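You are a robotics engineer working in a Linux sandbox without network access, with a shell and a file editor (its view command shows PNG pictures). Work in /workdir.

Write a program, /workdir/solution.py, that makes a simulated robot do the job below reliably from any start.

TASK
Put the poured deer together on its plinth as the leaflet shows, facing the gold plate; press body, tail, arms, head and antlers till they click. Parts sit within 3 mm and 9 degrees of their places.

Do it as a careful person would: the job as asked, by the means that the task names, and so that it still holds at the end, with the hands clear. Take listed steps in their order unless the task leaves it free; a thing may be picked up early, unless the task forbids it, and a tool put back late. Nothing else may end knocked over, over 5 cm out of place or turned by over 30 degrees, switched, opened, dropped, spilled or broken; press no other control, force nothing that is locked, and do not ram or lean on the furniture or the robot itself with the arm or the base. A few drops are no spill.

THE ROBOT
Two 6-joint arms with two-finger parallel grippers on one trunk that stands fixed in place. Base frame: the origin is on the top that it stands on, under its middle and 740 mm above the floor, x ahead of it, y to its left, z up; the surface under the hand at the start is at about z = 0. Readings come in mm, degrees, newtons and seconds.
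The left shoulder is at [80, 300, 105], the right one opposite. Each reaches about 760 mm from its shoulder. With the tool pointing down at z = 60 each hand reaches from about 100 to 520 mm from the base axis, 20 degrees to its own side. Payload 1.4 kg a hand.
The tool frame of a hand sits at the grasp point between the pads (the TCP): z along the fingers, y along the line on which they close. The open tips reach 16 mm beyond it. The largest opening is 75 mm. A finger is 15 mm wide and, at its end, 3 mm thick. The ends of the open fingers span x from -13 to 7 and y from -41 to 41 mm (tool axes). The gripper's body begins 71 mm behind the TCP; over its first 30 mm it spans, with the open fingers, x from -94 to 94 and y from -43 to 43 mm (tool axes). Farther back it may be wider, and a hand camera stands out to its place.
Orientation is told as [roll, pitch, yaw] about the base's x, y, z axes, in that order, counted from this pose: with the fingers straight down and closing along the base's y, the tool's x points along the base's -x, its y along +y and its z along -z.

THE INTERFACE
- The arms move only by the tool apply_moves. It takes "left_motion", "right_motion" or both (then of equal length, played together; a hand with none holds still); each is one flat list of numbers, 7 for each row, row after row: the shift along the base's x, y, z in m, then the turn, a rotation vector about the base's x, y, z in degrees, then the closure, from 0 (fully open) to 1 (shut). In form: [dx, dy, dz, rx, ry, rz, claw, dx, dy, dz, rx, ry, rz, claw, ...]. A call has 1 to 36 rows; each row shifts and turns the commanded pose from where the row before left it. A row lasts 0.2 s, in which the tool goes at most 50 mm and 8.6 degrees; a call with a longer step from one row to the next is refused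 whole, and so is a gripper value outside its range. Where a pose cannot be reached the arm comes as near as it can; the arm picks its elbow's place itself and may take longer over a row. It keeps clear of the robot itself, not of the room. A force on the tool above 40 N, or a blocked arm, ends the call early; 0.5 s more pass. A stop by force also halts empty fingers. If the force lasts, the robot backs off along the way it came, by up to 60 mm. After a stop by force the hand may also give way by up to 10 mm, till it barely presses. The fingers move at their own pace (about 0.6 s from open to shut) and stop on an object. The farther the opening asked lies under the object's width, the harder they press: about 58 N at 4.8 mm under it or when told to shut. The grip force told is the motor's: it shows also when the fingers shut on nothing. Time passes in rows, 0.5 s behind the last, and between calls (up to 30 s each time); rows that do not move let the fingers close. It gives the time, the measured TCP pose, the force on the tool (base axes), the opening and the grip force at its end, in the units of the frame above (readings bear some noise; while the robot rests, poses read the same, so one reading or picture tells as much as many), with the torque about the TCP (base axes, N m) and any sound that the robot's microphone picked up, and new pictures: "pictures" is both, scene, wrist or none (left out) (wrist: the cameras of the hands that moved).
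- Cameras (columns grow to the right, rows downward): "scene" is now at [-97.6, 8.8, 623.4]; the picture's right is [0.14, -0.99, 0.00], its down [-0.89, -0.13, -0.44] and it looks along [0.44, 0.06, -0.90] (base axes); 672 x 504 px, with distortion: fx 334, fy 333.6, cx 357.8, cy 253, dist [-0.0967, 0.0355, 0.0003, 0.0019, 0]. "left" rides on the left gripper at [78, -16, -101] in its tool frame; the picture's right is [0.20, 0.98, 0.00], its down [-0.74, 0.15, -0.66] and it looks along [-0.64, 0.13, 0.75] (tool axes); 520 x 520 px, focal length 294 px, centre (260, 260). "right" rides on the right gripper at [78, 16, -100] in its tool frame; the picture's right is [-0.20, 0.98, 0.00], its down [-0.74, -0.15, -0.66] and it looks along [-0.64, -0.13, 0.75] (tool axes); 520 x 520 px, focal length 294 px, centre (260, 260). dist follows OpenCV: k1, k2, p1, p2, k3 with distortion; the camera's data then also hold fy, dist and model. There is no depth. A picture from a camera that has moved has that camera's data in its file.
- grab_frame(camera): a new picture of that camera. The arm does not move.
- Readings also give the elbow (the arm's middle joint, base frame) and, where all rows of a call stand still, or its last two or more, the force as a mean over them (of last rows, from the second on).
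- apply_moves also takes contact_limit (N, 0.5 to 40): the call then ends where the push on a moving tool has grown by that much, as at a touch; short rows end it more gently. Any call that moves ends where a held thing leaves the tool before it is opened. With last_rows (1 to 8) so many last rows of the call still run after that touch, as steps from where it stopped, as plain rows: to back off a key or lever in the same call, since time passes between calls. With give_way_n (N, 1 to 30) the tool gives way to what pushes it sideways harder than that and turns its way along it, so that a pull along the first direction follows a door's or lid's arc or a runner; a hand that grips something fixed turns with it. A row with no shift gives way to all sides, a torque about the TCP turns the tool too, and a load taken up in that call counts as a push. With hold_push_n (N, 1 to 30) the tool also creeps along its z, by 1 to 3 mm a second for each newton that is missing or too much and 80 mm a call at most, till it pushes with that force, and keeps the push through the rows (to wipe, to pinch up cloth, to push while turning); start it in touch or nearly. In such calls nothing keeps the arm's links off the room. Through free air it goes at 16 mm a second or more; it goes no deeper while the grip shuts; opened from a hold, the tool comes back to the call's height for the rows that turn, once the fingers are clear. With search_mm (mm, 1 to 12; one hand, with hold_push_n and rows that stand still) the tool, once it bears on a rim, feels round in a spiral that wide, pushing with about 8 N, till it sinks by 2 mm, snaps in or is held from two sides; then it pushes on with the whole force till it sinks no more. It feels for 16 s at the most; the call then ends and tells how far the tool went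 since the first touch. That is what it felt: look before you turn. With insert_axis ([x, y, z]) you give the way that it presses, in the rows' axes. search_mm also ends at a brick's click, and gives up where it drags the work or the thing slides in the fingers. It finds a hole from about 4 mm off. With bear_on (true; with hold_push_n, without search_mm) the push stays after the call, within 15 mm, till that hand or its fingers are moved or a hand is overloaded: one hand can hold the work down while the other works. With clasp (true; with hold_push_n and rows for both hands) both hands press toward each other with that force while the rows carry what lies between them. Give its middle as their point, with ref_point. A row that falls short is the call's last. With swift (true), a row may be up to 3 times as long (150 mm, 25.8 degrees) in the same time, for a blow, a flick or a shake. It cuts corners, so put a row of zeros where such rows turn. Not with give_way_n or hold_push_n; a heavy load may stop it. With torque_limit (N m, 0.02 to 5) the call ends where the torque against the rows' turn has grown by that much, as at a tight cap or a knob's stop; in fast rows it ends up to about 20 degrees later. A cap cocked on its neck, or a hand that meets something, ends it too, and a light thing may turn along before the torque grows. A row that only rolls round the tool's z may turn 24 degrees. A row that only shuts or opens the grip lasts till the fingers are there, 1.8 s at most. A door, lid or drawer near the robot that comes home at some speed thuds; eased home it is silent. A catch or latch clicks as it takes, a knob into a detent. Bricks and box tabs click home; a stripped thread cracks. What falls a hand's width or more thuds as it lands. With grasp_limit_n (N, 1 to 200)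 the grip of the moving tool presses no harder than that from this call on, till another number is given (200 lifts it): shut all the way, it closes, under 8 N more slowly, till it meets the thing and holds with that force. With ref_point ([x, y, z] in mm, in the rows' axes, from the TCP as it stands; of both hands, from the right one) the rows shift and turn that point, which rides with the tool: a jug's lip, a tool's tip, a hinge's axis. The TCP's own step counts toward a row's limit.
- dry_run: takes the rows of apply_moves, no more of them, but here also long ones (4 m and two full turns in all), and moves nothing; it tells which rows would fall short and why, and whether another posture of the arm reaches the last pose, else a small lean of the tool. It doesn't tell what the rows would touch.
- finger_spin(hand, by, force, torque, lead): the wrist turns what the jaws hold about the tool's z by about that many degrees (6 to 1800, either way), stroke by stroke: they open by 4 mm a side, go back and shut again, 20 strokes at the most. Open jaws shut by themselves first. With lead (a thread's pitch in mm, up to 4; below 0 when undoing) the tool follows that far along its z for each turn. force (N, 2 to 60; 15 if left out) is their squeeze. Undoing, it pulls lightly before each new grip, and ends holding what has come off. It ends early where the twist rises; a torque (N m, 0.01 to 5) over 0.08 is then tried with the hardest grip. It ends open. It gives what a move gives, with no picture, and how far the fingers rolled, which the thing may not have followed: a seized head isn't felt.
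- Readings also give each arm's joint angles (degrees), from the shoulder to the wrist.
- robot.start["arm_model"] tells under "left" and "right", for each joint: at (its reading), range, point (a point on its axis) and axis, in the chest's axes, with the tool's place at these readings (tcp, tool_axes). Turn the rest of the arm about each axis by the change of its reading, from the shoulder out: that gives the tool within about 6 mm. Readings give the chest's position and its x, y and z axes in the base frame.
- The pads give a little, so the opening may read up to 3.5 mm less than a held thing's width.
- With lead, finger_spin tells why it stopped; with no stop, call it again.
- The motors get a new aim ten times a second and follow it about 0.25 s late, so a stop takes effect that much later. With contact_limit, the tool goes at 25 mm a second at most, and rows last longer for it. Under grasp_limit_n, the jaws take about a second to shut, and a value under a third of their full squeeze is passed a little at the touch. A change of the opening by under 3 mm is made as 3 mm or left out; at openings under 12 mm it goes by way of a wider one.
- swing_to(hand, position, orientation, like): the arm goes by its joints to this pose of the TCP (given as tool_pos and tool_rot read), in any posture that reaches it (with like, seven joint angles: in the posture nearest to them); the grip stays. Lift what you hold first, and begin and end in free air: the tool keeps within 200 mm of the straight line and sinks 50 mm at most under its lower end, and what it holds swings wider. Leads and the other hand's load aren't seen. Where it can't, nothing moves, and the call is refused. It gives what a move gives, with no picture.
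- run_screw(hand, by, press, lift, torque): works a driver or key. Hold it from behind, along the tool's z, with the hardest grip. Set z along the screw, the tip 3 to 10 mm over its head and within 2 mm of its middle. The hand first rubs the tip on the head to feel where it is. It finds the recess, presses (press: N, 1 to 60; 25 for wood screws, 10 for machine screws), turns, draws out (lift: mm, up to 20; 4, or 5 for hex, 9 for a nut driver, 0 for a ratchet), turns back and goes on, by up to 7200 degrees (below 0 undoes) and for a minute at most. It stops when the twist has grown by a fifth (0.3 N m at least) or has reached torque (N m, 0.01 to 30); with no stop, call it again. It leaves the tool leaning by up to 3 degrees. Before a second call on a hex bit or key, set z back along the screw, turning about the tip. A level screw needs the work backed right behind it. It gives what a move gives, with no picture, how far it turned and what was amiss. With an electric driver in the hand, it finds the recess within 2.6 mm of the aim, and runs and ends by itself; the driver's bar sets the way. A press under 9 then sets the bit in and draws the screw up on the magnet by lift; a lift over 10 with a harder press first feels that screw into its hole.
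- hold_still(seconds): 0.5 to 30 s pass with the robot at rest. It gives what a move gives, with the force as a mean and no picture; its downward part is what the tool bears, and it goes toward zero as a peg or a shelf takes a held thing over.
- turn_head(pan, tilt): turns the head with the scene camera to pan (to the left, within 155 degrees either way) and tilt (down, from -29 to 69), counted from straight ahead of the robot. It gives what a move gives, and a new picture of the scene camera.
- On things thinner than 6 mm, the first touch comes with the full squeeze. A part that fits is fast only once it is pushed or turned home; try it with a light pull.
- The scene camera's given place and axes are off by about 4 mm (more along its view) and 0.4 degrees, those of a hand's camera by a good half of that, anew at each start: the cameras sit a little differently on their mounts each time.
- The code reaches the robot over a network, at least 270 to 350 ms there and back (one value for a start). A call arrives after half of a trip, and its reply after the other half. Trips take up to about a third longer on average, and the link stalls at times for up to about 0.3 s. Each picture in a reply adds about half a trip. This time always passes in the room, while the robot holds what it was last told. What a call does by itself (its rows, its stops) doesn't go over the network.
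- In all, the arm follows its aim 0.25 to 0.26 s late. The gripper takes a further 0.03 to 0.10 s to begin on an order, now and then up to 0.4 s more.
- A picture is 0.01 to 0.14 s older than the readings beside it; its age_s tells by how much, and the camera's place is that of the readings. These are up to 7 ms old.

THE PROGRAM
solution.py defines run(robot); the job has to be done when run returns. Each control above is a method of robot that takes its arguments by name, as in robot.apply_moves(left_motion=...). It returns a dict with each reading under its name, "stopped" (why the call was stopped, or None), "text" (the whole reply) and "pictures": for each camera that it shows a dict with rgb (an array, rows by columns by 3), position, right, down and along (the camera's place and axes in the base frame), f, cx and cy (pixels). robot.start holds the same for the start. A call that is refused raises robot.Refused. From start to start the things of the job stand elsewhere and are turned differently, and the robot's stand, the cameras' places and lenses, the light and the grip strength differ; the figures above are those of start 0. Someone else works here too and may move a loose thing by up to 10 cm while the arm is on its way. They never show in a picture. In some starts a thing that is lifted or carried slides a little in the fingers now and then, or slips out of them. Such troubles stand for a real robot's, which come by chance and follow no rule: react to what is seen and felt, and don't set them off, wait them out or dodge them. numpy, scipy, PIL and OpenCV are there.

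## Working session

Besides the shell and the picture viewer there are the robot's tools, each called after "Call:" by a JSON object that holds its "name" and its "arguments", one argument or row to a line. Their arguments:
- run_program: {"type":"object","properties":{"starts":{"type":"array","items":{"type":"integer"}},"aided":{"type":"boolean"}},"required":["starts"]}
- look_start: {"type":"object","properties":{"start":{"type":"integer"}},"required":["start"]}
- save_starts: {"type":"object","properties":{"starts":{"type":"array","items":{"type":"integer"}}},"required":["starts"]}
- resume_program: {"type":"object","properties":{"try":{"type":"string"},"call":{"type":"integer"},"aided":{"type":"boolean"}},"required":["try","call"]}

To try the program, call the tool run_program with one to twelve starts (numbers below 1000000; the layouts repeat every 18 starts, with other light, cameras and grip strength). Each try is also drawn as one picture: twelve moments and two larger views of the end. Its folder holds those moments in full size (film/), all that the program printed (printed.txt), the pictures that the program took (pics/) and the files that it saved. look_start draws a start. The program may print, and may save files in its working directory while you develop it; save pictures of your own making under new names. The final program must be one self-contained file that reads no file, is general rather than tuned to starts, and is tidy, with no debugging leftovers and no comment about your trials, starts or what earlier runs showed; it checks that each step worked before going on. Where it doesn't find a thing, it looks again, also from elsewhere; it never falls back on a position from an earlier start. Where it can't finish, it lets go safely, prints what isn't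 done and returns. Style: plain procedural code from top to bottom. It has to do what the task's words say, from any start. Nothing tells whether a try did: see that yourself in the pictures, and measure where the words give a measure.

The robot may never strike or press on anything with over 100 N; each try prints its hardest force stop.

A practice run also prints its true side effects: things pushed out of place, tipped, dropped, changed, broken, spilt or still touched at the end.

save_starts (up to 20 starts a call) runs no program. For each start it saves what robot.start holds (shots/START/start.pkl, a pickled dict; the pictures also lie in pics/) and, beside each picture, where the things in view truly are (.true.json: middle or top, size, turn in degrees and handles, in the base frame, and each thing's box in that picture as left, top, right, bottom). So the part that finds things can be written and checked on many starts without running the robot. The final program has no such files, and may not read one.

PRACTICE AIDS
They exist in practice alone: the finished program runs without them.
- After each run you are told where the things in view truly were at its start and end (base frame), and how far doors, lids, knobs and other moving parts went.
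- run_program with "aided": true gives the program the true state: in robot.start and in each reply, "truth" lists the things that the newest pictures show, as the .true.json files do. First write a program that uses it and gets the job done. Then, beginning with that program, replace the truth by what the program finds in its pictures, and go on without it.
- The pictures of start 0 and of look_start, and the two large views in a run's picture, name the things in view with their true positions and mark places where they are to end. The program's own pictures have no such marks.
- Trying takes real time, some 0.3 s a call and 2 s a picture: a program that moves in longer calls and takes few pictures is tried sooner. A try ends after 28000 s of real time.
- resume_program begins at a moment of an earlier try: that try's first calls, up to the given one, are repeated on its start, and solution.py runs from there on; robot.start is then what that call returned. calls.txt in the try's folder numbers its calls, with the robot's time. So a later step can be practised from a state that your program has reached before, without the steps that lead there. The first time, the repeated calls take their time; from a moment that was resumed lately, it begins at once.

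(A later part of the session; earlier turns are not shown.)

Call:
{"name": "run_program", "arguments": {
  "starts": [324,325,326,327,328,329,330,331,332,333,334,335]
}}

```text
start 324: the program ran to its end; ended at 1436 s after 516 calls; force stops 1, the hardest at 40 N; side effects: none; picture: runs/048_start324/film.png
truly, at the start (base frame, mm): figure plinth middle [196.0, 44.0, 32.0], turned -109.0 degrees; deer leg middle [153.0, 228.0, 18.0], turned 179.0 degrees; deer leg middle [285.0, 173.0, 18.0], turned 28.0 degrees; bell collar middle [494.0, -184.0, 6.0], turned 89.0 degrees; deer body middle [345.0, 87.0, 37.0], turned -157.0 degrees; deer head middle [310.0, 409.0, 23.0], turned -176.0 degrees; deer tail middle [348.0, -90.0, 51.0], turned -91.0 degrees; deer arm middle [168.0, -120.0, 10.0], turned -53.0 degrees; antler middle [337.0, -48.0, 61.0], turned 179.0 degrees; deer arm middle [391.0, -327.0, 10.0], turned 111.0 degrees; antler middle [336.0, -174.0, 61.0], turned -1.0 degrees; deer leaflet middle [577.0, 189.0, 133.0], turned -79.0 degrees; figure parts rack middle [344.0, -90.0, 22.0], turned -91.0 degrees
truly, at the end (base frame, mm): figure plinth middle [193.0, 40.0, 32.0], turned -111.0 degrees; deer leg middle [199.0, 56.0, 32.0], turned 127.0 degrees; deer leg middle [187.0, 24.0, 32.0], turned -45.0 degrees; bell collar middle [188.0, 42.0, 106.0], turned -112.0 degrees; deer body middle [197.0, 38.0, 87.0], turned -111.0 degrees; deer head middle [189.0, 42.0, 135.0], turned -110.0 degrees; deer tail middle [224.0, 28.0, 74.0], turned -111.0 degrees; deer arm middle [179.0, 7.0, 89.0], turned -112.0 degrees; antler middle [186.0, 21.0, 176.0], turned -111.0 degrees; deer arm middle [206.0, 73.0, 89.0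], turned -112.0 degrees; antler middle [200.0, 60.0, 176.0], turned -110.0 degrees
collar: the collar is not where it should be
The deer is put together.

start 325: the program ran to its end; ended at 1305 s after 533 calls; force stops 0; side effects: none; picture: runs/048_start325/film.png
truly, at the start (base frame, mm): figure plinth middle [414.0, 221.0, 32.0], turned 7.0 degrees; deer leg middle [156.0, -31.0, 18.0], turned -61.0 degrees; deer leg middle [309.0, 7.0, 18.0], turned 111.0 degrees; bell collar middle [272.0, -104.0, 6.0], turned -22.0 degrees; deer body middle [475.0, 28.0, 37.0], turned -121.0 degrees; deer head middle [172.0, 211.0, 23.0], turned -2.0 degrees; deer tail middle [415.0, -143.0, 51.0], turned -87.0 degrees; deer arm middle [251.0, -257.0, 10.0], turned 139.0 degrees; antler middle [402.0, -102.0, 61.0], turned -177.0 degrees; deer arm middle [312.0, -178.0, 10.0], turned -42.0 degrees; antler middle [408.0, -227.0, 61.0], turned 3.0 degrees; figure parts rack middle [411.0, -143.0, 22.0], turned -87.0 degrees; deer leaflet middle [654.0, 61.0, 133.0], turned -95.0 degrees
truly, at the end (base frame, mm): figure plinth middle [417.0, 222.0, 32.0], turned 6.0 degrees; deer leg middle [401.0, 220.0, 32.0], turned 178.0 degrees; bell collar middle [418.0, 217.0, 106.0], turned 16.0 degrees; deer body middle [417.0, 227.0, 87.0], turned 6.0 degrees; deer head middle [417.0, 218.0, 136.0], turned 7.0 degrees; deer tail middle [414.0, 256.0, 74.0], turned 5.0 degrees; antler middle [436.0, 224.0, 176.0], turned 8.0 degrees; deer arm middle [382.0, 218.0, 89.0], turned 6.0 degrees; antler middle [395.0, 219.0, 175.0], turned 8.0 degrees
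The deer is put together.

start 326: the program ran to its end; ended at 1793 s after 710 calls; force stops 0; side effects: none; picture: runs/048_start326/film.png
truly, at the start (base frame, mm): figure plinth middle [202.0, 221.0, 32.0], turned -161.0 degrees; deer leg middle [286.0, -54.0, 18.0], turned -26.0 degrees; deer leg middle [273.0, 14.0, 18.0], turned -159.0 degrees; bell collar middle [409.0, -58.0, 6.0], turned -35.0 degrees; deer body middle [523.0, 247.0, 37.0], turned 31.0 degrees; deer head middle [199.0, 87.0, 23.0], turned -84.0 degrees; deer tail middle [389.0, -264.0, 51.0], turned -99.0 degrees; deer arm middle [216.0, -110.0, 10.0], turned -93.0 degrees; antler middle [384.0, -221.0, 61.0], turned 171.0 degrees; deer arm middle [221.0, -222.0, 10.0], turned 144.0 degrees; antler middle [365.0, -346.0, 61.0], turned -9.0 degrees; figure parts rack middle [385.0, -264.0, 22.0], turned -99.0 degrees; deer leaflet middle [624.0, -83.0, 133.0], turned -99.0 degrees
truly, at the end (base frame, mm): figure plinth middle [241.0, 221.0, 32.0], turned 175.0 degrees; deer leg middle [224.0, 222.0, 32.0], turned -47.0 degrees; bell collar middle [241.0, 225.0, 106.0], turned 174.0 degrees; deer body middle [240.0, 216.0, 87.0], turned 175.0 degrees; deer head middle [241.0, 225.0, 135.0], turned 175.0 degrees; deer tail middle [238.0, 187.0, 74.0], turned 176.0 degrees; deer arm middle [205.0, 224.0, 89.0], turned 174.0 degrees; antler middle [221.0, 223.0, 176.0], turned 175.0 degrees; deer arm middle [276.0, 218.0, 89.0], turned 175.0 degrees; antler middle [262.0, 220.0, 176.0], turned 175.0 degrees
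The deer is put together.

start 327: the program ran to its end; ended at 1749 s after 653 calls; force stops 0; side effects: none; picture: runs/048_start327/film.png
truly, at the start (base frame, mm): figure plinth middle [180.0, 83.0, 32.0], turned 2.0 degrees; deer leg middle [489.0, -57.0, 18.0], turned -172.0 degrees; deer leg middle [396.0, -70.0, 18.0], turned -150.0 degrees; bell collar middle [383.0, -1.0, 6.0], turned -35.0 degrees; deer body middle [510.0, 242.0, 37.0], turned 109.0 degrees; deer head middle [311.0, 356.0, 23.0], turned 159.0 degrees; deer tail middle [292.0, -172.0, 51.0], turned -96.0 degrees; deer arm middle [465.0, -321.0, 10.0], turned 153.0 degrees; antler middle [286.0, -129.0, 61.0], turned 174.0 degrees; deer arm middle [245.0, -178.0, 10.0], turned -50.0 degrees; antler middle [272.0, -254.0, 61.0], turned -6.0 degrees; figure parts rack middle [289.0, -171.0, 22.0], turned -96.0 degrees; deer leaflet middle [666.0, -35.0, 133.0], turned -91.0 degrees
truly, at the end (base frame, mm): figure plinth middle [207.0, 111.0, 32.0], turned -22.0 degrees; deer leg middle [191.0, 117.0, 32.0], turned -126.0 degrees; bell collar middle [206.0, 106.0, 106.0], turned -22.0 degrees; deer body middle [209.0, 115.0, 87.0], turned -22.0 degrees; deer head middle [205.0, 107.0, 136.0], turned -20.0 degrees; deer tail middle [220.0, 142.0, 74.0], turned -23.0 degrees; deer arm middle [240.0, 97.0, 89.0], turned -22.0 degrees; antler middle [224.0, 105.0, 177.0], turned -20.0 degrees; deer arm middle [174.0, 124.0, 89.0], turned -22.0 degrees; antler middle [186.0, 119.0, 175.0], turned -19.0 degrees
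The deer is put together.

start 328: the program ran to its end; ended at 1403 s after 526 calls; force stops 0; side effects: none; picture: runs/048_start328/film.png
truly, at the start (base frame, mm): figure plinth middle [297.0, 70.0, 32.0], turned -147.0 degrees; deer leg middle [205.0, 260.0, 18.0], turned -176.0 degrees; deer leg middle [297.0, 230.0, 18.0], turned 80.0 degrees; bell collar middle [158.0, -118.0, 6.0], turned -125.0 degrees; deer body middle [128.0, 47.0, 37.0], turned 87.0 degrees; deer head middle [125.0, 178.0, 23.0], turned -167.0 degrees; deer tail middle [323.0, -149.0, 51.0], turned -72.0 degrees; deer arm middle [394.0, -333.0, 10.0], turned -81.0 degrees; antler middle [299.0, -113.0, 61.0], turned -162.0 degrees; deer arm middle [425.0, 74.0, 10.0], turned -63.0 degrees; antler middle [338.0, -233.0, 61.0], turned 18.0 degrees; figure parts rack middle [319.0, -150.0, 22.0], turned -72.0 degrees; deer leaflet middle [582.0, 111.0, 133.0], turned -90.0 degrees
truly, at the end (base frame, mm): figure plinth middle [296.0, 70.0, 32.0], turned -147.0 degrees; deer leg middle [282.0, 61.0, 32.0], turned 53.0 degrees; deer leg middle [311.0, 79.0, 32.0], turned 153.0 degrees; bell collar middle [294.0, 74.0, 106.0], turned -148.0 degrees; deer body middle [299.0, 66.0, 87.0], turned -147.0 degrees; deer head middle [294.0, 74.0, 135.0], turned -146.0 degrees; deer tail middle [315.0, 42.0, 74.0], turned -148.0 degrees; deer arm middle [266.0, 51.0, 89.0], turned -148.0 degrees; antler middle [279.0, 59.0, 176.0], turned -148.0 degrees; deer arm middle [326.0, 90.0, 89.0], turned -146.0 degrees; antler middle [313.0, 82.0, 176.0], turned -146.0 degrees
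first leg: the first leg has slipped out of the left hand
head: the right arm can't go on
The deer is put together.

start 329: the program ran to its end; ended at 1391 s after 532 calls; force stops 0; side effects: none; picture: runs/048_start329/film.png
truly, at the start (base frame, mm): figure plinth middle [302.0, 137.0, 32.0], turned -95.0 degrees; deer leg middle [173.0, 225.0, 18.0], turned -47.0 degrees; deer leg middle [129.0, 431.0, 18.0], turned 48.0 degrees; bell collar middle [171.0, 305.0, 6.0], turned 159.0 degrees; deer body middle [358.0, 401.0, 37.0], turned 79.0 degrees; deer head middle [328.0, 256.0, 23.0], turned -170.0 degrees; deer tail middle [247.0, -123.0, 51.0], turned -69.0 degrees; deer arm middle [282.0, -68.0, 10.0], turned -69.0 degrees; antler middle [221.0, -88.0, 61.0], turned -159.0 degrees; deer arm middle [178.0, 46.0, 10.0], turned 17.0 degrees; antler middle [268.0, -206.0, 61.0], turned 21.0 degrees; figure parts rack middle [244.0, -125.0, 22.0], turned -69.0 degrees; deer leaflet middle [609.0, 124.0, 133.0], turned -88.0 degrees
truly, at the end (base frame, mm): figure plinth middle [303.0, 136.0, 32.0], turned -100.0 degrees; deer leg middle [306.0, 153.0, 32.0], turned 15.0 degrees; deer leg middle [300.0, 120.0, 32.0], turned 142.0 degrees; bell collar middle [298.0, 137.0, 106.0], turned -99.0 degrees; deer body middle [307.0, 136.0, 87.0], turned -99.0 degrees; deer head middle [298.0, 137.0, 135.0], turned -101.0 degrees; deer tail middle [336.0, 131.0, 74.0], turned -97.0 degrees; deer arm middle [297.0, 101.0, 89.0], turned -100.0 degrees; antler middle [298.0, 117.0, 176.0], turned -102.0 degrees; deer arm middle [309.0, 172.0, 89.0], turned -100.0 degrees; antler middle [306.0, 157.0, 176.0], turned -102.0 degrees
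second leg: the second leg has slipped out of the left hand
The deer is put together.

start 330: the program ran to its end; ended at 1254 s after 484 calls; force stops 0; side effects: none; picture: runs/048_start330/film.png
truly, at the start (base frame, mm): figure plinth middle [225.0, -42.0, 32.0], turned -116.0 degrees; deer leg middle [305.0, 167.0, 18.0], turned -95.0 degrees; deer leg middle [434.0, 150.0, 18.0], turned 103.0 degrees; bell collar middle [351.0, -142.0, 6.0], turned 58.0 degrees; deer body middle [126.0, 112.0, 37.0], turned 154.0 degrees; deer head middle [465.0, 358.0, 23.0], turned 85.0 degrees; deer tail middle [449.0, -139.0, 51.0], turned -81.0 degrees; deer arm middle [307.0, 80.0, 10.0], turned -12.0 degrees; antler middle [431.0, -99.0, 61.0], turned -171.0 degrees; deer arm middle [468.0, -341.0, 10.0], turned -77.0 degrees; antler middle [450.0, -224.0, 61.0], turned 9.0 degrees; figure parts rack middle [445.0, -140.0, 22.0], turned -81.0 degrees; deer leaflet middle [645.0, 31.0, 133.0], turned -100.0 degrees
truly, at the end (base frame, mm): figure plinth middle [225.0, -41.0, 32.0], turned -118.0 degrees; deer leg middle [217.0, -56.0, 32.0], turned 178.0 degrees; deer leg middle [233.0, -26.0, 32.0], turned -150.0 degrees; bell collar middle [220.0, -39.0, 106.0], turned -120.0 degrees; deer body middle [229.0, -44.0, 87.0], turned -118.0 degrees; deer head middle [221.0, -39.0, 135.0], turned -117.0 degrees; deer tail middle [255.0, -57.0, 74.0], turned -117.0 degrees; deer arm middle [208.0, -73.0, 89.0], turned -119.0 degrees; antler middle [216.0, -59.0, 176.0], turned -117.0 degrees; deer arm middle [242.0, -10.0, 89.0], turned -118.0 degrees; antler middle [234.0, -22.0, 176.0], turned -116.0 degrees
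green arm: the green arm is not where it should be
The deer is put together.

start 331: the program ran to its end; ended at 1422 s after 550 calls; force stops 0; side effects: none; picture: runs/048_start331/film.png
truly, at the start (base frame, mm): figure plinth middle [236.0, 231.0, 32.0], turned -56.0 degrees; deer leg middle [167.0, 116.0, 18.0], turned 32.0 degrees; deer leg middle [394.0, 91.0, 18.0], turned 17.0 degrees; bell collar middle [454.0, -288.0, 6.0], turned 14.0 degrees; deer body middle [403.0, 347.0, 37.0], turned -58.0 degrees; deer head middle [406.0, 507.0, 23.0], turned 146.0 degrees; deer tail middle [283.0, -159.0, 51.0], turned -74.0 degrees; deer arm middle [298.0, 2.0, 10.0], turned 8.0 degrees; antler middle [260.0, -122.0, 61.0], turned -164.0 degrees; deer arm middle [299.0, 60.0, 10.0], turned -155.0 degrees; antler middle [295.0, -243.0, 61.0], turned 16.0 degrees; figure parts rack middle [279.0, -160.0, 22.0], turned -74.0 degrees; deer leaflet middle [618.0, -10.0, 133.0], turned -83.0 degrees
truly, at the end (base frame, mm): figure plinth middle [236.0, 230.0, 32.0], turned -56.0 degrees; deer leg middle [226.0, 244.0, 32.0], turned 39.0 degrees; deer leg middle [246.0, 217.0, 32.0], turned -9.0 degrees; bell collar middle [232.0, 228.0, 106.0], turned -56.0 degrees; deer body middle [240.0, 233.0, 87.0], turned -56.0 degrees; deer head middle [233.0, 228.0, 135.0], turned -55.0 degrees; deer tail middle [264.0, 249.0, 74.0], turned -55.0 degrees; deer arm middle [256.0, 201.0, 89.0], turned -55.0 degrees; antler middle [248.0, 213.0, 176.0], turned -55.0 degrees; deer arm middle [216.0, 260.0, 89.0], turned -56.0 degrees; antler middle [224.0, 246.0, 176.0], turned -56.0 degrees
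head: the head has slipped out of the left hand
The deer is put together.

start 332: the program ran to its end; ended at 1266 s after 512 calls; force stops 0; side effects: none; picture: runs/048_start332/film.png
truly, at the start (base frame, mm): figure plinth middle [371.0, 162.0, 32.0], turned 173.0 degrees; deer leg middle [293.0, 345.0, 18.0], turned 11.0 degrees; bell collar middle [326.0, 263.0, 6.0], turned 120.0 degrees; deer body middle [470.0, 365.0, 37.0], turned -139.0 degrees; deer head middle [223.0, 134.0, 23.0], turned 82.0 degrees; deer tail middle [319.0, -25.0, 51.0], turned -93.0 degrees; deer arm middle [487.0, 220.0, 10.0], turned 134.0 degrees; antler middle [310.0, 17.0, 61.0], turned 177.0 degrees; deer arm middle [465.0, -14.0, 10.0], turned -129.0 degrees; antler middle [304.0, -109.0, 61.0], turned -3.0 degrees; figure parts rack middle [315.0, -25.0, 22.0], turned -93.0 degrees; deer leaflet middle [656.0, 103.0, 133.0], turned -91.0 degrees
truly, at the end (base frame, mm): figure plinth middle [370.0, 163.0, 32.0], turned 172.0 degrees; deer leg middle [353.0, 165.0, 32.0], turned -85.0 degrees; bell collar middle [371.0, 168.0, 106.0], turned 171.0 degrees; deer body middle [369.0, 158.0, 87.0], turned 171.0 degrees; deer head middle [371.0, 167.0, 136.0], turned 172.0 degrees; deer tail middle [365.0, 129.0, 74.0], turned 172.0 degrees; deer arm middle [335.0, 169.0, 89.0], turned 171.0 degrees; antler middle [351.0, 166.0, 176.0], turned 173.0 degrees; deer arm middle [405.0, 157.0, 89.0], turned 170.0 degrees; antler middle [392.0, 160.0, 175.0], turned 172.0 degrees
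The deer is put together.

start 333: the program ran to its end; ended at 1437 s after 573 calls; force stops 0; side effects: none; picture: runs/048_start333/film.png
truly, at the start (base frame, mm): figure plinth middle [437.0, -113.0, 32.0], turned -169.0 degrees; deer leg middle [220.0, 50.0, 18.0], turned -104.0 degrees; deer leg middle [341.0, 265.0, 18.0], turned 139.0 degrees; bell collar middle [333.0, -71.0, 6.0], turned 121.0 degrees; deer body middle [136.0, 30.0, 37.0], turned -9.0 degrees; deer head middle [387.0, 101.0, 23.0], turned 158.0 degrees; deer tail middle [367.0, -308.0, 51.0], turned -114.0 degrees; deer arm middle [226.0, -335.0, 10.0], turned 143.0 degrees; antler middle [374.0, -265.0, 61.0], turned 156.0 degrees; deer arm middle [318.0, -149.0, 10.0], turned -44.0 degrees; antler middle [322.0, -380.0, 61.0], turned -24.0 degrees; figure parts rack middle [363.0, -307.0, 22.0], turned -114.0 degrees; deer leaflet middle [624.0, -101.0, 133.0], turned -91.0 degrees
truly, at the end (base frame, mm): figure plinth middle [440.0, -116.0, 32.0], turned -168.0 degrees; deer leg middle [424.0, -119.0, 32.0], turned -78.0 degrees; deer leg middle [457.0, -112.0, 32.0], turned 97.0 degrees; bell collar middle [439.0, -111.0, 106.0], turned -168.0 degrees; deer body middle [441.0, -121.0, 87.0], turned -168.0 degrees; deer head middle [440.0, -112.0, 135.0], turned -167.0 degrees; deer tail middle [447.0, -149.0, 74.0], turned -169.0 degrees; deer arm middle [405.0, -123.0, 89.0], turned -168.0 degrees; antler middle [422.0, -120.0, 176.0], turned -167.0 degrees; deer arm middle [476.0, -108.0, 89.0], turned -168.0 degrees; antler middle [462.0, -111.0, 175.0], turned -168.0 degrees
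The deer is put together.

start 334: the program ran to its end; ended at 2019 s after 691 calls; force stops 0; side effects: none; picture: runs/048_start334/film.png
truly, at the start (base frame, mm): figure plinth middle [204.0, 52.0, 32.0], turned 159.0 degrees; deer leg middle [384.0, 314.0, 18.0], turned -72.0 degrees; deer leg middle [423.0, 70.0, 18.0], turned 2.0 degrees; bell collar middle [227.0, -96.0, 6.0], turned -111.0 degrees; deer body middle [138.0, 209.0, 37.0], turned -167.0 degrees; deer head middle [448.0, 387.0, 23.0], turned -174.0 degrees; deer tail middle [348.0, -203.0, 51.0], turned -63.0 degrees; deer arm middle [319.0, 152.0, 10.0], turned -133.0 degrees; antler middle [319.0, -171.0, 61.0], turned -153.0 degrees; deer arm middle [228.0, -257.0, 10.0], turned 168.0 degrees; antler middle [376.0, -284.0, 61.0], turned 27.0 degrees; figure parts rack middle [345.0, -205.0, 22.0], turned -63.0 degrees; deer leaflet middle [576.0, 33.0, 133.0], turned -96.0 degrees
truly, at the end (base frame, mm): figure plinth middle [203.0, 53.0, 32.0], turned 158.0 degrees; deer leg middle [188.0, 60.0, 32.0], turned 69.0 degrees; bell collar middle [204.0, 58.0, 106.0], turned 158.0 degrees; deer body middle [201.0, 49.0, 87.0], turned 157.0 degrees; deer head middle [205.0, 57.0, 135.0], turned 157.0 degrees; deer tail middle [190.0, 22.0, 74.0], turned 156.0 degrees; deer arm middle [170.0, 67.0, 89.0], turned 159.0 degrees; antler middle [186.0, 62.0, 176.0], turned 157.0 degrees; deer arm middle [236.0, 39.0, 89.0], turned 156.0 degrees; antler middle [223.0, 46.0, 175.0], turned 159.0 degrees
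orange arm: the orange arm has slipped out of the left hand
The deer is put together.

start 335: the program ran to its end; ended at 1424 s after 546 calls; force stops 0; side effects: none; picture: runs/048_start335/film.png
truly, at the start (base frame, mm): figure plinth middle [210.0, 224.0, 32.0], turned -142.0 degrees; deer leg middle [330.0, 69.0, 18.0], turned 105.0 degrees; deer leg middle [375.0, 488.0, 18.0], turned -17.0 degrees; bell collar middle [452.0, -144.0, 6.0], turned -10.0 degrees; deer body middle [450.0, 448.0, 37.0], turned -75.0 degrees; deer head middle [431.0, 311.0, 23.0], turned -157.0 degrees; deer tail middle [467.0, 75.0, 51.0], turned -89.0 degrees; deer arm middle [357.0, 409.0, 10.0], turned 170.0 degrees; antler middle [455.0, 117.0, 61.0], turned -179.0 degrees; deer arm middle [259.0, 109.0, 10.0], turned -94.0 degrees; antler middle [457.0, -9.0, 61.0], turned 1.0 degrees; deer leaflet middle [654.0, 279.0, 133.0], turned -92.0 degrees; figure parts rack middle [463.0, 75.0, 22.0], turned -89.0 degrees
truly, at the end (base frame, mm): figure plinth middle [248.0, 227.0, 32.0], turned -163.0 degrees; deer leg middle [231.0, 222.0, 32.0], turned -179.0 degrees; bell collar middle [247.0, 231.0, 106.0], turned -162.0 degrees; deer body middle [249.0, 222.0, 87.0], turned -163.0 degrees; deer head middle [247.0, 231.0, 136.0], turned -163.0 degrees; deer tail middle [258.0, 194.0, 74.0], turned -163.0 degrees; deer arm middle [214.0, 216.0, 89.0], turned -163.0 degrees; antler middle [230.0, 222.0, 177.0], turned -164.0 degrees; antler middle [269.0, 233.0, 175.0], turned -163.0 degrees
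The deer is put together.
```

```bash
cd /workdir; ls; wc -l solution.py src/*.py; ls runs | tail -30
```

```text
__pycache__
dev
pics
runs
shots
solution.py
src
start0
view
  2914 solution.py
   119 src/10_geometry.py
   108 src/15_kinematics.py
   171 src/20_shapes.py
   199 src/30_vision.py
   255 src/40_belief.py
   146 src/50_room.py
   303 src/52_finding.py
    79 src/55_grasps.py
   362 src/60_plans.py
   219 src/70_moves.py
   465 src/75_looking.py
   310 src/80_handling.py
   156 src/90_job.py
  5806 total
046_start273
046_start274
046_start276
046_start278
046_start283
046_start284
047_start283
047_start299
047_start300
047_start301
047_start302
047_start303
047_start304
047_start305
047_start309
047_start311
047_start313
047_start316
048_start324
048_start325
048_start326
048_start327
048_start328
048_start329
048_start330
048_start331
048_start332
048_start333
048_start334
048_start335
```

```bash
cd /workdir; cat src/80_handling.py
```

```text
# ---------------------------------------------------------------- handling parts

GRIP_N, FULL_GRIP, TOUCH_N, WIGGLE_N, MOST_N = 40, 200, 5, 6, 35
PUSHES = (12, 17, 22, 27, 31, 35, 39, 43)
TWISTS = (0, 3, 6, 2, -2, -6, -2, 3, 0)
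SEATED_DOUBT = (0.25, 0.25, 0.25, 0.7, 0.7, 1.5)
LET_GO_DOUBT = (1, 1, 1.5, 3, 3, 3)
FEELERS = ((0, 0), (0, 0), (0, 0), (1.2, 0), (-1.2, 0), (0, 1.2), (0, -1.2))


def line_up(robot, hand, name, grasp, cameras):
    """Correct the pose of the open fingers round a part."""
    look(robot, *cameras)
    settle(robot, hand, pose_of(name) @ grasp, 0.7)
    if np.linalg.norm(difference(pose_of(name) @ grasp, pose_of(hand))[:3]) > 3:
        raise Trouble(f"the {hand} hand does not get round the {name}")


def reach_for(robot, hand, name, grasp, width, cameras):
    """Bring the open fingers round a part, steering by pictures."""
    open_in_the_clear(robot, hand, width + 2 * FINGER_GAP)
    add_doubt(bottom_of(name), HELD_DOUBT / 2 if things[name]["on"] in HANDS else MOVED_DOUBT)
    for back in (BACK_OFF + 45, BACK_OFF):
        q = joints_at(hand, backed(pose_of(name) @ grasp, back))
        if back == BACK_OFF or room_at(hand, q) > 3 and free_gaps(hand, q[None], hands[hand]["width"])[0] > 8:
            travel(robot, hand, q)
            expect(look(robot, *cameras), name)
    settle(robot, hand, backed(pose_of(name) @ grasp, BACK_OFF), 1.2)
    glide(robot, hand, pose_of(name) @ grasp, 7)
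    line_up(robot, hand, name, grasp, cameras)


def grip(robot, hand, name, grasp, width):
    """Shut the fingers on a part. Tells whether they feel the width that it has there; else they open again."""
    pose = inverse(pose_of(hand)) @ pose_of(name)
    hands[hand]["closure"] = 1.0
    drive(robot, hand, [REST], grasp_limit_n=GRIP_N)
    if not max(width - 5.5, 2) < hands[hand]["width"] < width + 1.7:
        set_opening(robot, hand, max(width, hands[hand]["width"]) + 2 * FINGER_GAP)
        return False
    place_thing(name, hand, frame((0, -(pose @ grasp)[1, 3], 0)) @ pose, HELD_DOUBT)
    things[name].update(width=width, fallen=False)
    return True


def take_hold(robot, hand, name, grasp, width, cameras):
    """Reach for a part and grip it, a second time where the hand has crept off as the fingers shut."""
    reach_for(robot, hand, name, grasp, width, cameras)
    aimed = pose_of(hand)
    if grip(robot, hand, name, grasp, width):
        return
    if np.linalg.norm(difference(aimed, pose_of(hand))[:3]) > 1.5:
        add_doubt(bottom_of(name), MOVED_DOUBT / 2)
        line_up(robot, hand, name, grasp, cameras)
        if grip(robot, hand, name, grasp, width):
            return
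    raise Trouble(f"the fingers missed the {name}")


def let_go(robot, hand, width):
    set_opening(robot, hand, width + 2 * FINGER_GAP)
    back_away(robot, hand)


def pick(robot, name, plan):
    hand, lift, stood = plan["hand"], lift_for(name), (things[name]["on"], things[name]["pose"])
    park(robot, other(hand))
    take_hold(robot, hand, name, plan["grasp"], plan["width"], [hand])
    start = pose_of(hand)
    glide(robot, hand, raised(start, lift + 2), 5)
    seen = look(robot, hand)
    if stood[0] == "rack" and "rack" not in seen:
        lower(robot, hand, lambda height: raised(start, height + 5))
        place_thing(name, *stood, LET_GO_DOUBT)
        let_go(robot, hand, plan["width"])
        raise Trouble(f"the rack came up with the {name}")
    expect(seen, name)


def hand_over(robot, name, plan):
    giver, taker = plan["hand"], plan["to"]
    park(robot, taker)
    travel(robot, giver, joints_at(giver, plan["pose"] @ plan["grasp"]))
    take_hold(robot, taker, name, plan["hold"], plan["span"], HANDS)
    let_go(robot, giver, plan["width"])
    expect(look(robot, *HANDS), name)


def hidden_shares(hand, name, rays):
    """For each of the rays, the share of a held part that other things or its hand hide from that side."""
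    points = apply(pose_of(name), skin(name)[::len(skin(name)) // 40])
    sight = points[None, :, None] - rays[:, None, None] * np.arange(3, 90, 3)[:, None]
    sight = np.concatenate([sight, np.zeros(sight.shape[:3] + (1,))], -1).reshape(-1, sight.shape[2], 4)
    gaps = np.minimum(gaps_to_things(sight, poses_without(name), 2), gaps_to_arm(sight, hand, joints_now(hand)[None], hands[hand]["width"]))
    return (gaps < 0).reshape(len(rays), -1).mean(1)


def post_watcher(robot, hand, name, on, poses):
    """Bring the other hand's camera to watch a part from the side while the hand goes through the poses. Gives the cameras."""
    point, own = pose_of(name)[:3, 3] - 4 * UP, pose_of((hand, "camera"))[:3, 3]
    sides = np.array([about(2, azimuth) @ about(1, dip)[:, 0] for azimuth in range(0, 360, 12) for dip in (14, 26, 40, 55)])
    hidden = hidden_shares(hand, name, sides)

    def dislike(rays):
        shunned = 2 * (rays @ unit(point - own)) ** 2 + 1.5 * (rays @ poses[0][:3, 1]) ** 2
        return from_above(22)(rays) + shunned + 5 * hidden[np.argmax(rays @ sides.T, 1)]

    q = viewing_joints(other(hand), point, 150, dislike, [name, on], [joints_at(hand, T) for T in poses])
    if q is None or route(other(hand), q) is None:
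        return [hand]
    travel(robot, other(hand), q)
    return list(HANDS)


def lower(robot, hand, goal):
    """Lower the hand through the poses goal(height) until it meets resistance. Gives the height that is left."""
    level = (pose_of(hand) - goal(0))[2, 3]
    while True:
        target = level - 12 if level > 17 else -6
        reply = drive(robot, hand, steps_along(hand, straight_line(hand, goal(target), 1.5)), contact_limit=TOUCH_N)
        before, level = level, (pose_of(hand) - goal(0))[2, 3]
        if reply["stopped"]:
            return level
        if target < 0 or level > before - 6:
            drive(robot, hand, [np.r_[0, 0, max(level - target - 2, 0), 0, 0, 0]])
            return level


def pressing_pose(hand, T, point, force, give=1):
    """The pose to ask for so that the tool, read at T, presses straight down at its point; with give 0, the pose then read.

    The joints are springs: to press with a force, each is told to go on by as much as that force bends it.
    """
    q = joints_for(hand, T)
    torques = push_torques(hand, q, point)
    return tool_at(hand, q + force * (give * torques / JOINT_SPRINGS + np.r_[0, arm_error(hand)[SAG] * torques[1:5], 0]))


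def lean_on(robot, hand, point, before, after, rows, **options):
    """Go from one state, a pose and a downward force, toward another.

    Gives the reply, the state that was reached, and how far the point then lies from where that state has it.
    """
    way = difference(after[0], before[0])
    states = [(nudged(before[0], share * way), before[1] + share * (after[1] - before[1])) for share in np.linspace(0, 1, rows + 1)]
    reply = drive(robot, hand, steps_through([pressing_pose(hand, T, point, force) for T, force in states]), **options)
    state = states[rows_played(reply, rows)]
    return reply, state, apply(hands[hand]["read"], point) - apply(pressing_pose(hand, state[0], point, state[1], 0), point)


def wiggle(robot, hand, name, zeal):
    """Twist a part that sticks at the mouth of its hole to and fro under a light push, until it sinks; with more zeal, farther."""
    start, point = hands[hand]["read"], things[name]["pose"][:3, 3]
    axis, state = frame(apply(start, point)), (start, 0)
    for twist in np.multiply(TWISTS, zeal):
        twisted = axis @ standing(0, 0, 0, twist) @ inverse(axis) @ start
        if twist and joint_room(joints_for(hand, twisted)) < 3:
            continue
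        reply, state, drift = lean_on(robot, hand, point, state, (twisted, WIGGLE_N), 3)
        if reply["stopped"]:
            return
        if drift[2] < -2 * zeal:
            break
    lean_on(robot, hand, point, state, (raised(state[0], min(drift[2], 0)), 0), 3)


def insert(robot, hand, name, goal, level, deep_enough, cameras):
    """Line a held part up over its place by pictures and lower it in; where it sticks, try again a little aside."""
    for tried, feeler in enumerate(FEELERS):
        aside = frame(pose_of(name)[:3, :2] @ feeler * (1, 1, 0))
        for _ in range(3):
            settle(robot, hand, aside @ goal(level + 3), 0.6)
            expect(look(robot, *cameras), name)
            if np.linalg.norm(difference(aside @ goal(level + 3), pose_of(hand))[:2]) < 1:
                break
        level = lower(robot, hand, lambda height: aside @ goal(height))
        if level > min(deep_enough, 5):
            wiggle(robot, hand, name, 2.2 if tried > 1 and kind_of(name) in PEGGED else 1)
            bottom = raised(pose_of(hand), (goal(0) - pose_of(hand))[2, 3])
            level = lower(robot, hand, lambda height: raised(bottom, height))
        if level < deep_enough:
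            return
        add_doubt(name, HELD_DOUBT / 2)
        add_doubt("plinth", MOVED_DOUBT / 2)
    raise Trouble(f"the {name} does not go in")


def push_down(robot, hand, name):
    """Push a held part straight down, harder and harder, until it clicks or the arm gives in."""
    start, point = hands[hand]["read"], things[name]["pose"][:3, 3]
    state, sunk = (start, 0), 0
    for force in np.unique(np.minimum(PUSHES, hardest_push(hand, joints_for(hand, start), point))):
        reply, state, drift = lean_on(robot, hand, point, state, (raised(start, -sunk), force), 5, grasp_limit_n=FULL_GRIP)
        if reply["stopped"] or drift[2] > 4.5:
            return
        sunk = np.clip(sunk - drift[2], 0, CATCH[kind_of(name)] + 3)
        if has_clicked(name) or state[1] < force or np.hypot(*drift[:2]) > 6 or np.linalg.norm(reply[hand + "_force"]) > MOST_N:
            break
    lean_on(robot, hand, point, state, (raised(start, -sunk), 2), 10)


def press(robot, hand, name):
    """Press a held part in its place. Where it doesn't click, make sure that it is still there before it is let go."""
    park(robot, other(hand))
    push_down(robot, hand, name)
    if not has_clicked(name) and not (name in look(robot, hand) and sits_in_place(name)):
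        raise Trouble(f"the {name} does not go in")


def has_clicked(name):
    return belief["clicks"] > things[name].get("clicks before", np.inf)


def leave(robot, hand, name, on, cameras):
    """Let go of a part that has been set down, and see how it stands."""
    width = things[name]["width"]
    add_doubt(name, HELD_DOUBT)
    if on:
        add_doubt(bottom_of(on), MOVED_DOUBT / 2)
    if has_clicked(name):
        place_thing(name, *PLACES[name], SEATED_DOUBT)
    look(robot, *cameras)
    if not has_clicked(name):
        place_thing(name, on, inverse(pose_of(on)) @ pose_of(name), LET_GO_DOUBT)
    let_go(robot, hand, width)
    add_doubt(bottom_of(name), MOVED_DOUBT / 2)
    seen = look(robot, *cameras)
    if not has_clicked(name):
        expect(seen, name)


def put(robot, name, plan):
    """Set a held part down on the table, in the rack or in its place."""
    hand, on, pose = plan["hand"], plan["to"], plan["pose"]
    mouth = MOUTH[kind_of(name)] if on else 0
    catch = CATCH.get(kind_of(name), 0) if on and on == PLACES[name][0] else 0
    seat = PLACES[name][1] if catch else pose

    def goal(height):
        return raised(pose_of(on) @ seat, height) @ inverse(things[name]["pose"])

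    park(robot, other(hand))
    add_doubt(name, HELD_DOUBT / 2)
    if on:
        add_doubt(bottom_of(on), MOVED_DOUBT)
    least_bend = min(joints_at(hand, goal(mouth))[ELBOW] - 5, LEAST_BEND)
    for height in (mouth + 45, mouth + 7):
        q = joints_at(hand, goal(height))
        if height == mouth + 7 or room_at(hand, q) > 3 and free_gaps(hand, q[None], hands[hand]["width"])[0] > 12:
            travel(robot, hand, q)
            expect(look(robot, hand), name, on)
        lowest = arm_balls(hand, joints_at(hand, goal(catch))[None], hands[hand]["width"])
        if gaps_to_things(lowest, poses_without(name))[0] < -1:
            raise Trouble(f"the {name} has slid too far in the fingers")
        if joints_at(hand, goal(mouth))[ELBOW] < least_bend:
            raise Trouble(f"the {hand} arm would have to stretch farther than planned")
    cameras = [hand]
    if on:
        cameras = post_watcher(robot, hand, name, on, [*map(goal, np.linspace(mouth + 7, 0, 3)), backed(goal(0), BACK_OFF)])
    insert(robot, hand, name, goal, mouth, catch + 2.2 if on else 5, cameras)
    if catch and np.allclose(pose, seat) and not has_clicked(name):
        press(robot, hand, name)
        cameras = [hand]
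    leave(robot, hand, name, on, cameras)
    if on == "rack":
        place_thing(name, on, pose, POST_DOUBT)
    elif on is None and pose[2, 2] > 0.99:
        place_thing(name, None, standing(*pose_of(name)[:2, 3], 0, heading(pose_of(name)[:3, 0])), table_doubt(name, pose, 2))


def press_home(robot, name, plan):
    """Take a new hold of a part that stands in its place, and press it."""
    hand, host = plan["hand"], things[name]["on"]
    park(robot, other(hand))
    take_hold(robot, hand, name, plan["grasp"], plan["width"], [hand])
    press(robot, hand, name)
    leave(robot, hand, name, host, [hand])
    if not has_clicked(name):
        raise Trouble(f"the {name} does not click")


def shove(robot, name, plan):
    """Push a part over the table with the fingertips."""
    hand = plan["hand"]
    park(robot, other(hand))
    reach_for(robot, hand, name, plan["grasp"], SHOVING_WIDTH, [hand])
    start = pose_of(hand)
    drive(robot, hand, steps_along(hand, straight_line(hand, frame(plan["shift"]) @ start, 4)), contact_limit=2 * TOUCH_N)
    place_thing(name, None, frame((pose_of(hand) - start)[:3, 3] * (1, 1, 0)) @ pose_of(name), FALLEN_DOUBT)
    things[name]["fallen"] = True
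    back_away(robot, hand)


def lay_down(robot, hand):
    """Set what a hand holds down, whichever way up it hangs: right under it where it is low over the table, else on a clear spot."""
    name = held_by(hand)
    corners, width = apply(things[name]["pose"], SHAPES[name]["corners"]), things[name]["width"]
    poses = [frame((*spot, 0), tool_axes(heading(spot - arm_base(hand)[:2]), tilt)) for tilt, spot in product((0, 25, 50), free_spots(name))]
    if apply(pose_of(hand), corners)[:, 2].min() < 3 * LIFT:
        poses.insert(0, pose_of(hand))
    for T in poses:
        T = raised(T, -min(apply(T, corners)[:, 2].min(), apply(T, (0, 0, 16))[2]))
        q = joints_at(hand, np.array([raised(T, LIFT), raised(T, -6), backed(T, BACK_OFF)]))
        if room_at(hand, q).min() > 4 and free_gaps(hand, q[:1], width + 2 * FINGER_GAP)[0] > 8:
            travel(robot, hand, q[0])
            lower(robot, hand, lambda height: raised(T, height))
            mark_fallen(name)
            let_go(robot, hand, width)
            return
    raise Trouble(f"there is no room to put the {name} down")
```

```bash
cd /workdir; cat src/90_job.py
```

```text
# ---------------------------------------------------------------- the job

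HEAD_TILT = 54  # shows the whole table and the whole leaflet
SLID_MM = 10  # fingers that have closed by this much more hold a part by a tip only
MOST_SURVEYS, MOST_STEPS, MOST_TROUBLES = 3, 70, 26


def is_home(name):
    if things[name]["on"] != PLACES[name][0]:
        return False
    aside, high, angle = misfit(name)
    return has_clicked(name) if kind_of(name) in CATCH else aside < 2 and high < 2 and angle < 5


def awaits_press(name):
    return things[name]["on"] == PLACES[name][0] and kind_of(name) in CATCH and sits_in_place(name)


def free_hands(robot):
    """Take both hands out of whatever they are close to."""
    for hand in HANDS:
        drive(robot, hand, [REST] * 3)
    for hand in HANDS:
        name = held_by(hand)
        if name in PLACES and (has_clicked(name) or sits_in_place(name)):
            host, place = PLACES[name]
            place_thing(name, host, place if has_clicked(name) else inverse(pose_of(host)) @ pose_of(name), LET_GO_DOUBT)
            let_go(robot, hand, things[name]["width"])
        elif not name and gaps_to_things(padded(balls_now(hand)[None]), poses_without())[0] < 4:
            back_away(robot, hand)
    for hand in filter(held_by, HANDS):
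        q = joints_at(hand, np.array([raised(pose_of(hand), height) for height in range(0, 64, 4)]))
        clear = (free_gaps(hand, q, hands[hand]["width"]) > 6) | (room_at(hand, q) < 2)
        if not clear[0]:
            glide(robot, hand, raised(pose_of(hand), 4 * np.argmax(np.r_[clear, True])), 4)


def recover(robot, name):
    """After a step has gone wrong: free the hands, and make sure of where the part and its place are."""
    free_hands(robot)
    if has_clicked(name):
        place_thing(name, *PLACES[name], SEATED_DOUBT)
        return
    if things[name]["on"] in HANDS and hands[things[name]["on"]]["width"] < things[name]["width"] - SLID_MM:
        lay_down(robot, things[name]["on"])
    park(robot, *HANDS)
    for hand in HANDS:
        if not held_by(hand):
            set_opening(robot, hand, OPENING)
    check_table(robot, name if has_fallen(name) else None)
    for thing in dict.fromkeys(("plinth", bottom_of(name))):
        if thing in ("plinth", "rack") and things[thing]["on"] is None and not confirm(robot, thing):
            seek_with_load(robot, thing)
    if things[name]["on"] in HANDS:
        add_doubt(name, HELD_DOUBT)
        if name in look(robot, things[name]["on"]):
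            return
        lay_down(robot, things[name]["on"])
    fell_from = things[name].pop("fell_from", None)
    if fell_from is not None and name in PLACES and misfit(name, fell_from)[0] < 5:
        place_thing(name, PLACES[name][0], raised(PLACES[name][1], CATCH.get(kind_of(name), 0)), LET_GO_DOUBT)
    elif fell_from is not None:
        place_thing(name, None, fell_from, FALLEN_DOUBT)
    if things[name]["on"] is None and has_fallen(name) or not confirm(robot, name):
        things[name]["fallen"] = has_fallen(name) or things[name]["on"] is not None or "lay" in things[name]
        seek(robot, name)


def carry_on(robot, name, plan):
    """Do the first stretch of a plan."""
    holder = things[name]["on"]
    if plan is None and holder in HANDS:
        park(robot, other(holder))
        lay_down(robot, holder)
        seek(robot, name)
    elif plan is None:
        raise Trouble(f"there is no way to take hold of the {name}")
    elif "shift" in plan:
        shove(robot, name, plan)
        raise Trouble(f"the {name} had to be pushed to where it can be taken hold of")
    elif "to" not in plan:
        press_home(robot, name, plan)
    elif holder not in HANDS:
        pick(robot, name, plan)
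    elif plan["to"] in HANDS:
        hand_over(robot, name, plan)
    else:
        put(robot, name, plan)


def bring(robot, name):
    """Bring a part home, step by step, planning anew from what is seen after each."""
    shunned, troubles, in_a_row = [], 0, 0
    if kind_of(name) in CATCH:
        things[name]["clicks before"] = belief["clicks"]
    for step in range(MOST_STEPS):
        plan = None
        try:
            if in_a_row:
                recover(robot, name)
            elif step == 0:
                check_table(robot)
            if is_home(name):
                place_thing(name, PLACES[name][0], PLACES[name][1] if kind_of(name) != "collar" else things[name]["pose"], SEATED_DOUBT)
                return
            plan = plan_press(name, shunned) if awaits_press(name) else plan_carry(name, shunned)
            if things[name]["on"] is None and (plan is None or in_a_row % 4 == 3):
                plan = plan_shove(name, shunned) or plan
            carry_on(robot, name, plan)
            in_a_row = 0
        except Trouble as trouble:
            print(f"{name}: {trouble}")
            shunned, troubles, in_a_row = shunned + [plan] * (plan is not None), troubles + (1 if plan else 3), in_a_row + 1
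            if troubles >= MOST_TROUBLES:
                break
    raise Trouble(f"the {name} could not be brought home")


def attempt(step, *arguments):
    """Do a step; where it goes wrong, say so. Tells whether it worked."""
    try:
        step(*arguments)
    except Trouble as trouble:
        print(f"{step.__name__}: {trouble}")
        return False
    return True


def shift_plinth(robot):
    """Move the plinth a little where the arms could hardly build on it as it stands."""
    plan = plan_plinth()
    if plan and not (attempt(pick, robot, "plinth", plan) and attempt(put, robot, "plinth", plan)):
        recover(robot, "plinth")
        if things["plinth"]["on"] in HANDS:
            put(robot, "plinth", plan)


def withdraw(robot):
    """Put down what the hands still hold and take them out of the way."""
    attempt(free_hands, robot)
    for hand in filter(held_by, HANDS):
        attempt(park, robot, other(hand))
        attempt(lay_down, robot, hand)
    attempt(park, robot, *HANDS)


def run(robot):
    start_belief(robot.start)
    take_in({hand: make_view(robot.start["pictures"][hand]) for hand in HANDS}, HANDS)
    robot.turn_head(pan=0, tilt=HEAD_TILT)
    left = list(PLACES)
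    if any(attempt(survey, robot) for _ in range(MOST_SURVEYS)) and attempt(shift_plinth, robot):
        while left and attempt(bring, robot, left[0]):
            left.pop(0)
    withdraw(robot)
    print(f"Not done: {', '.join(left)}." if left else "The deer is put together.")
```

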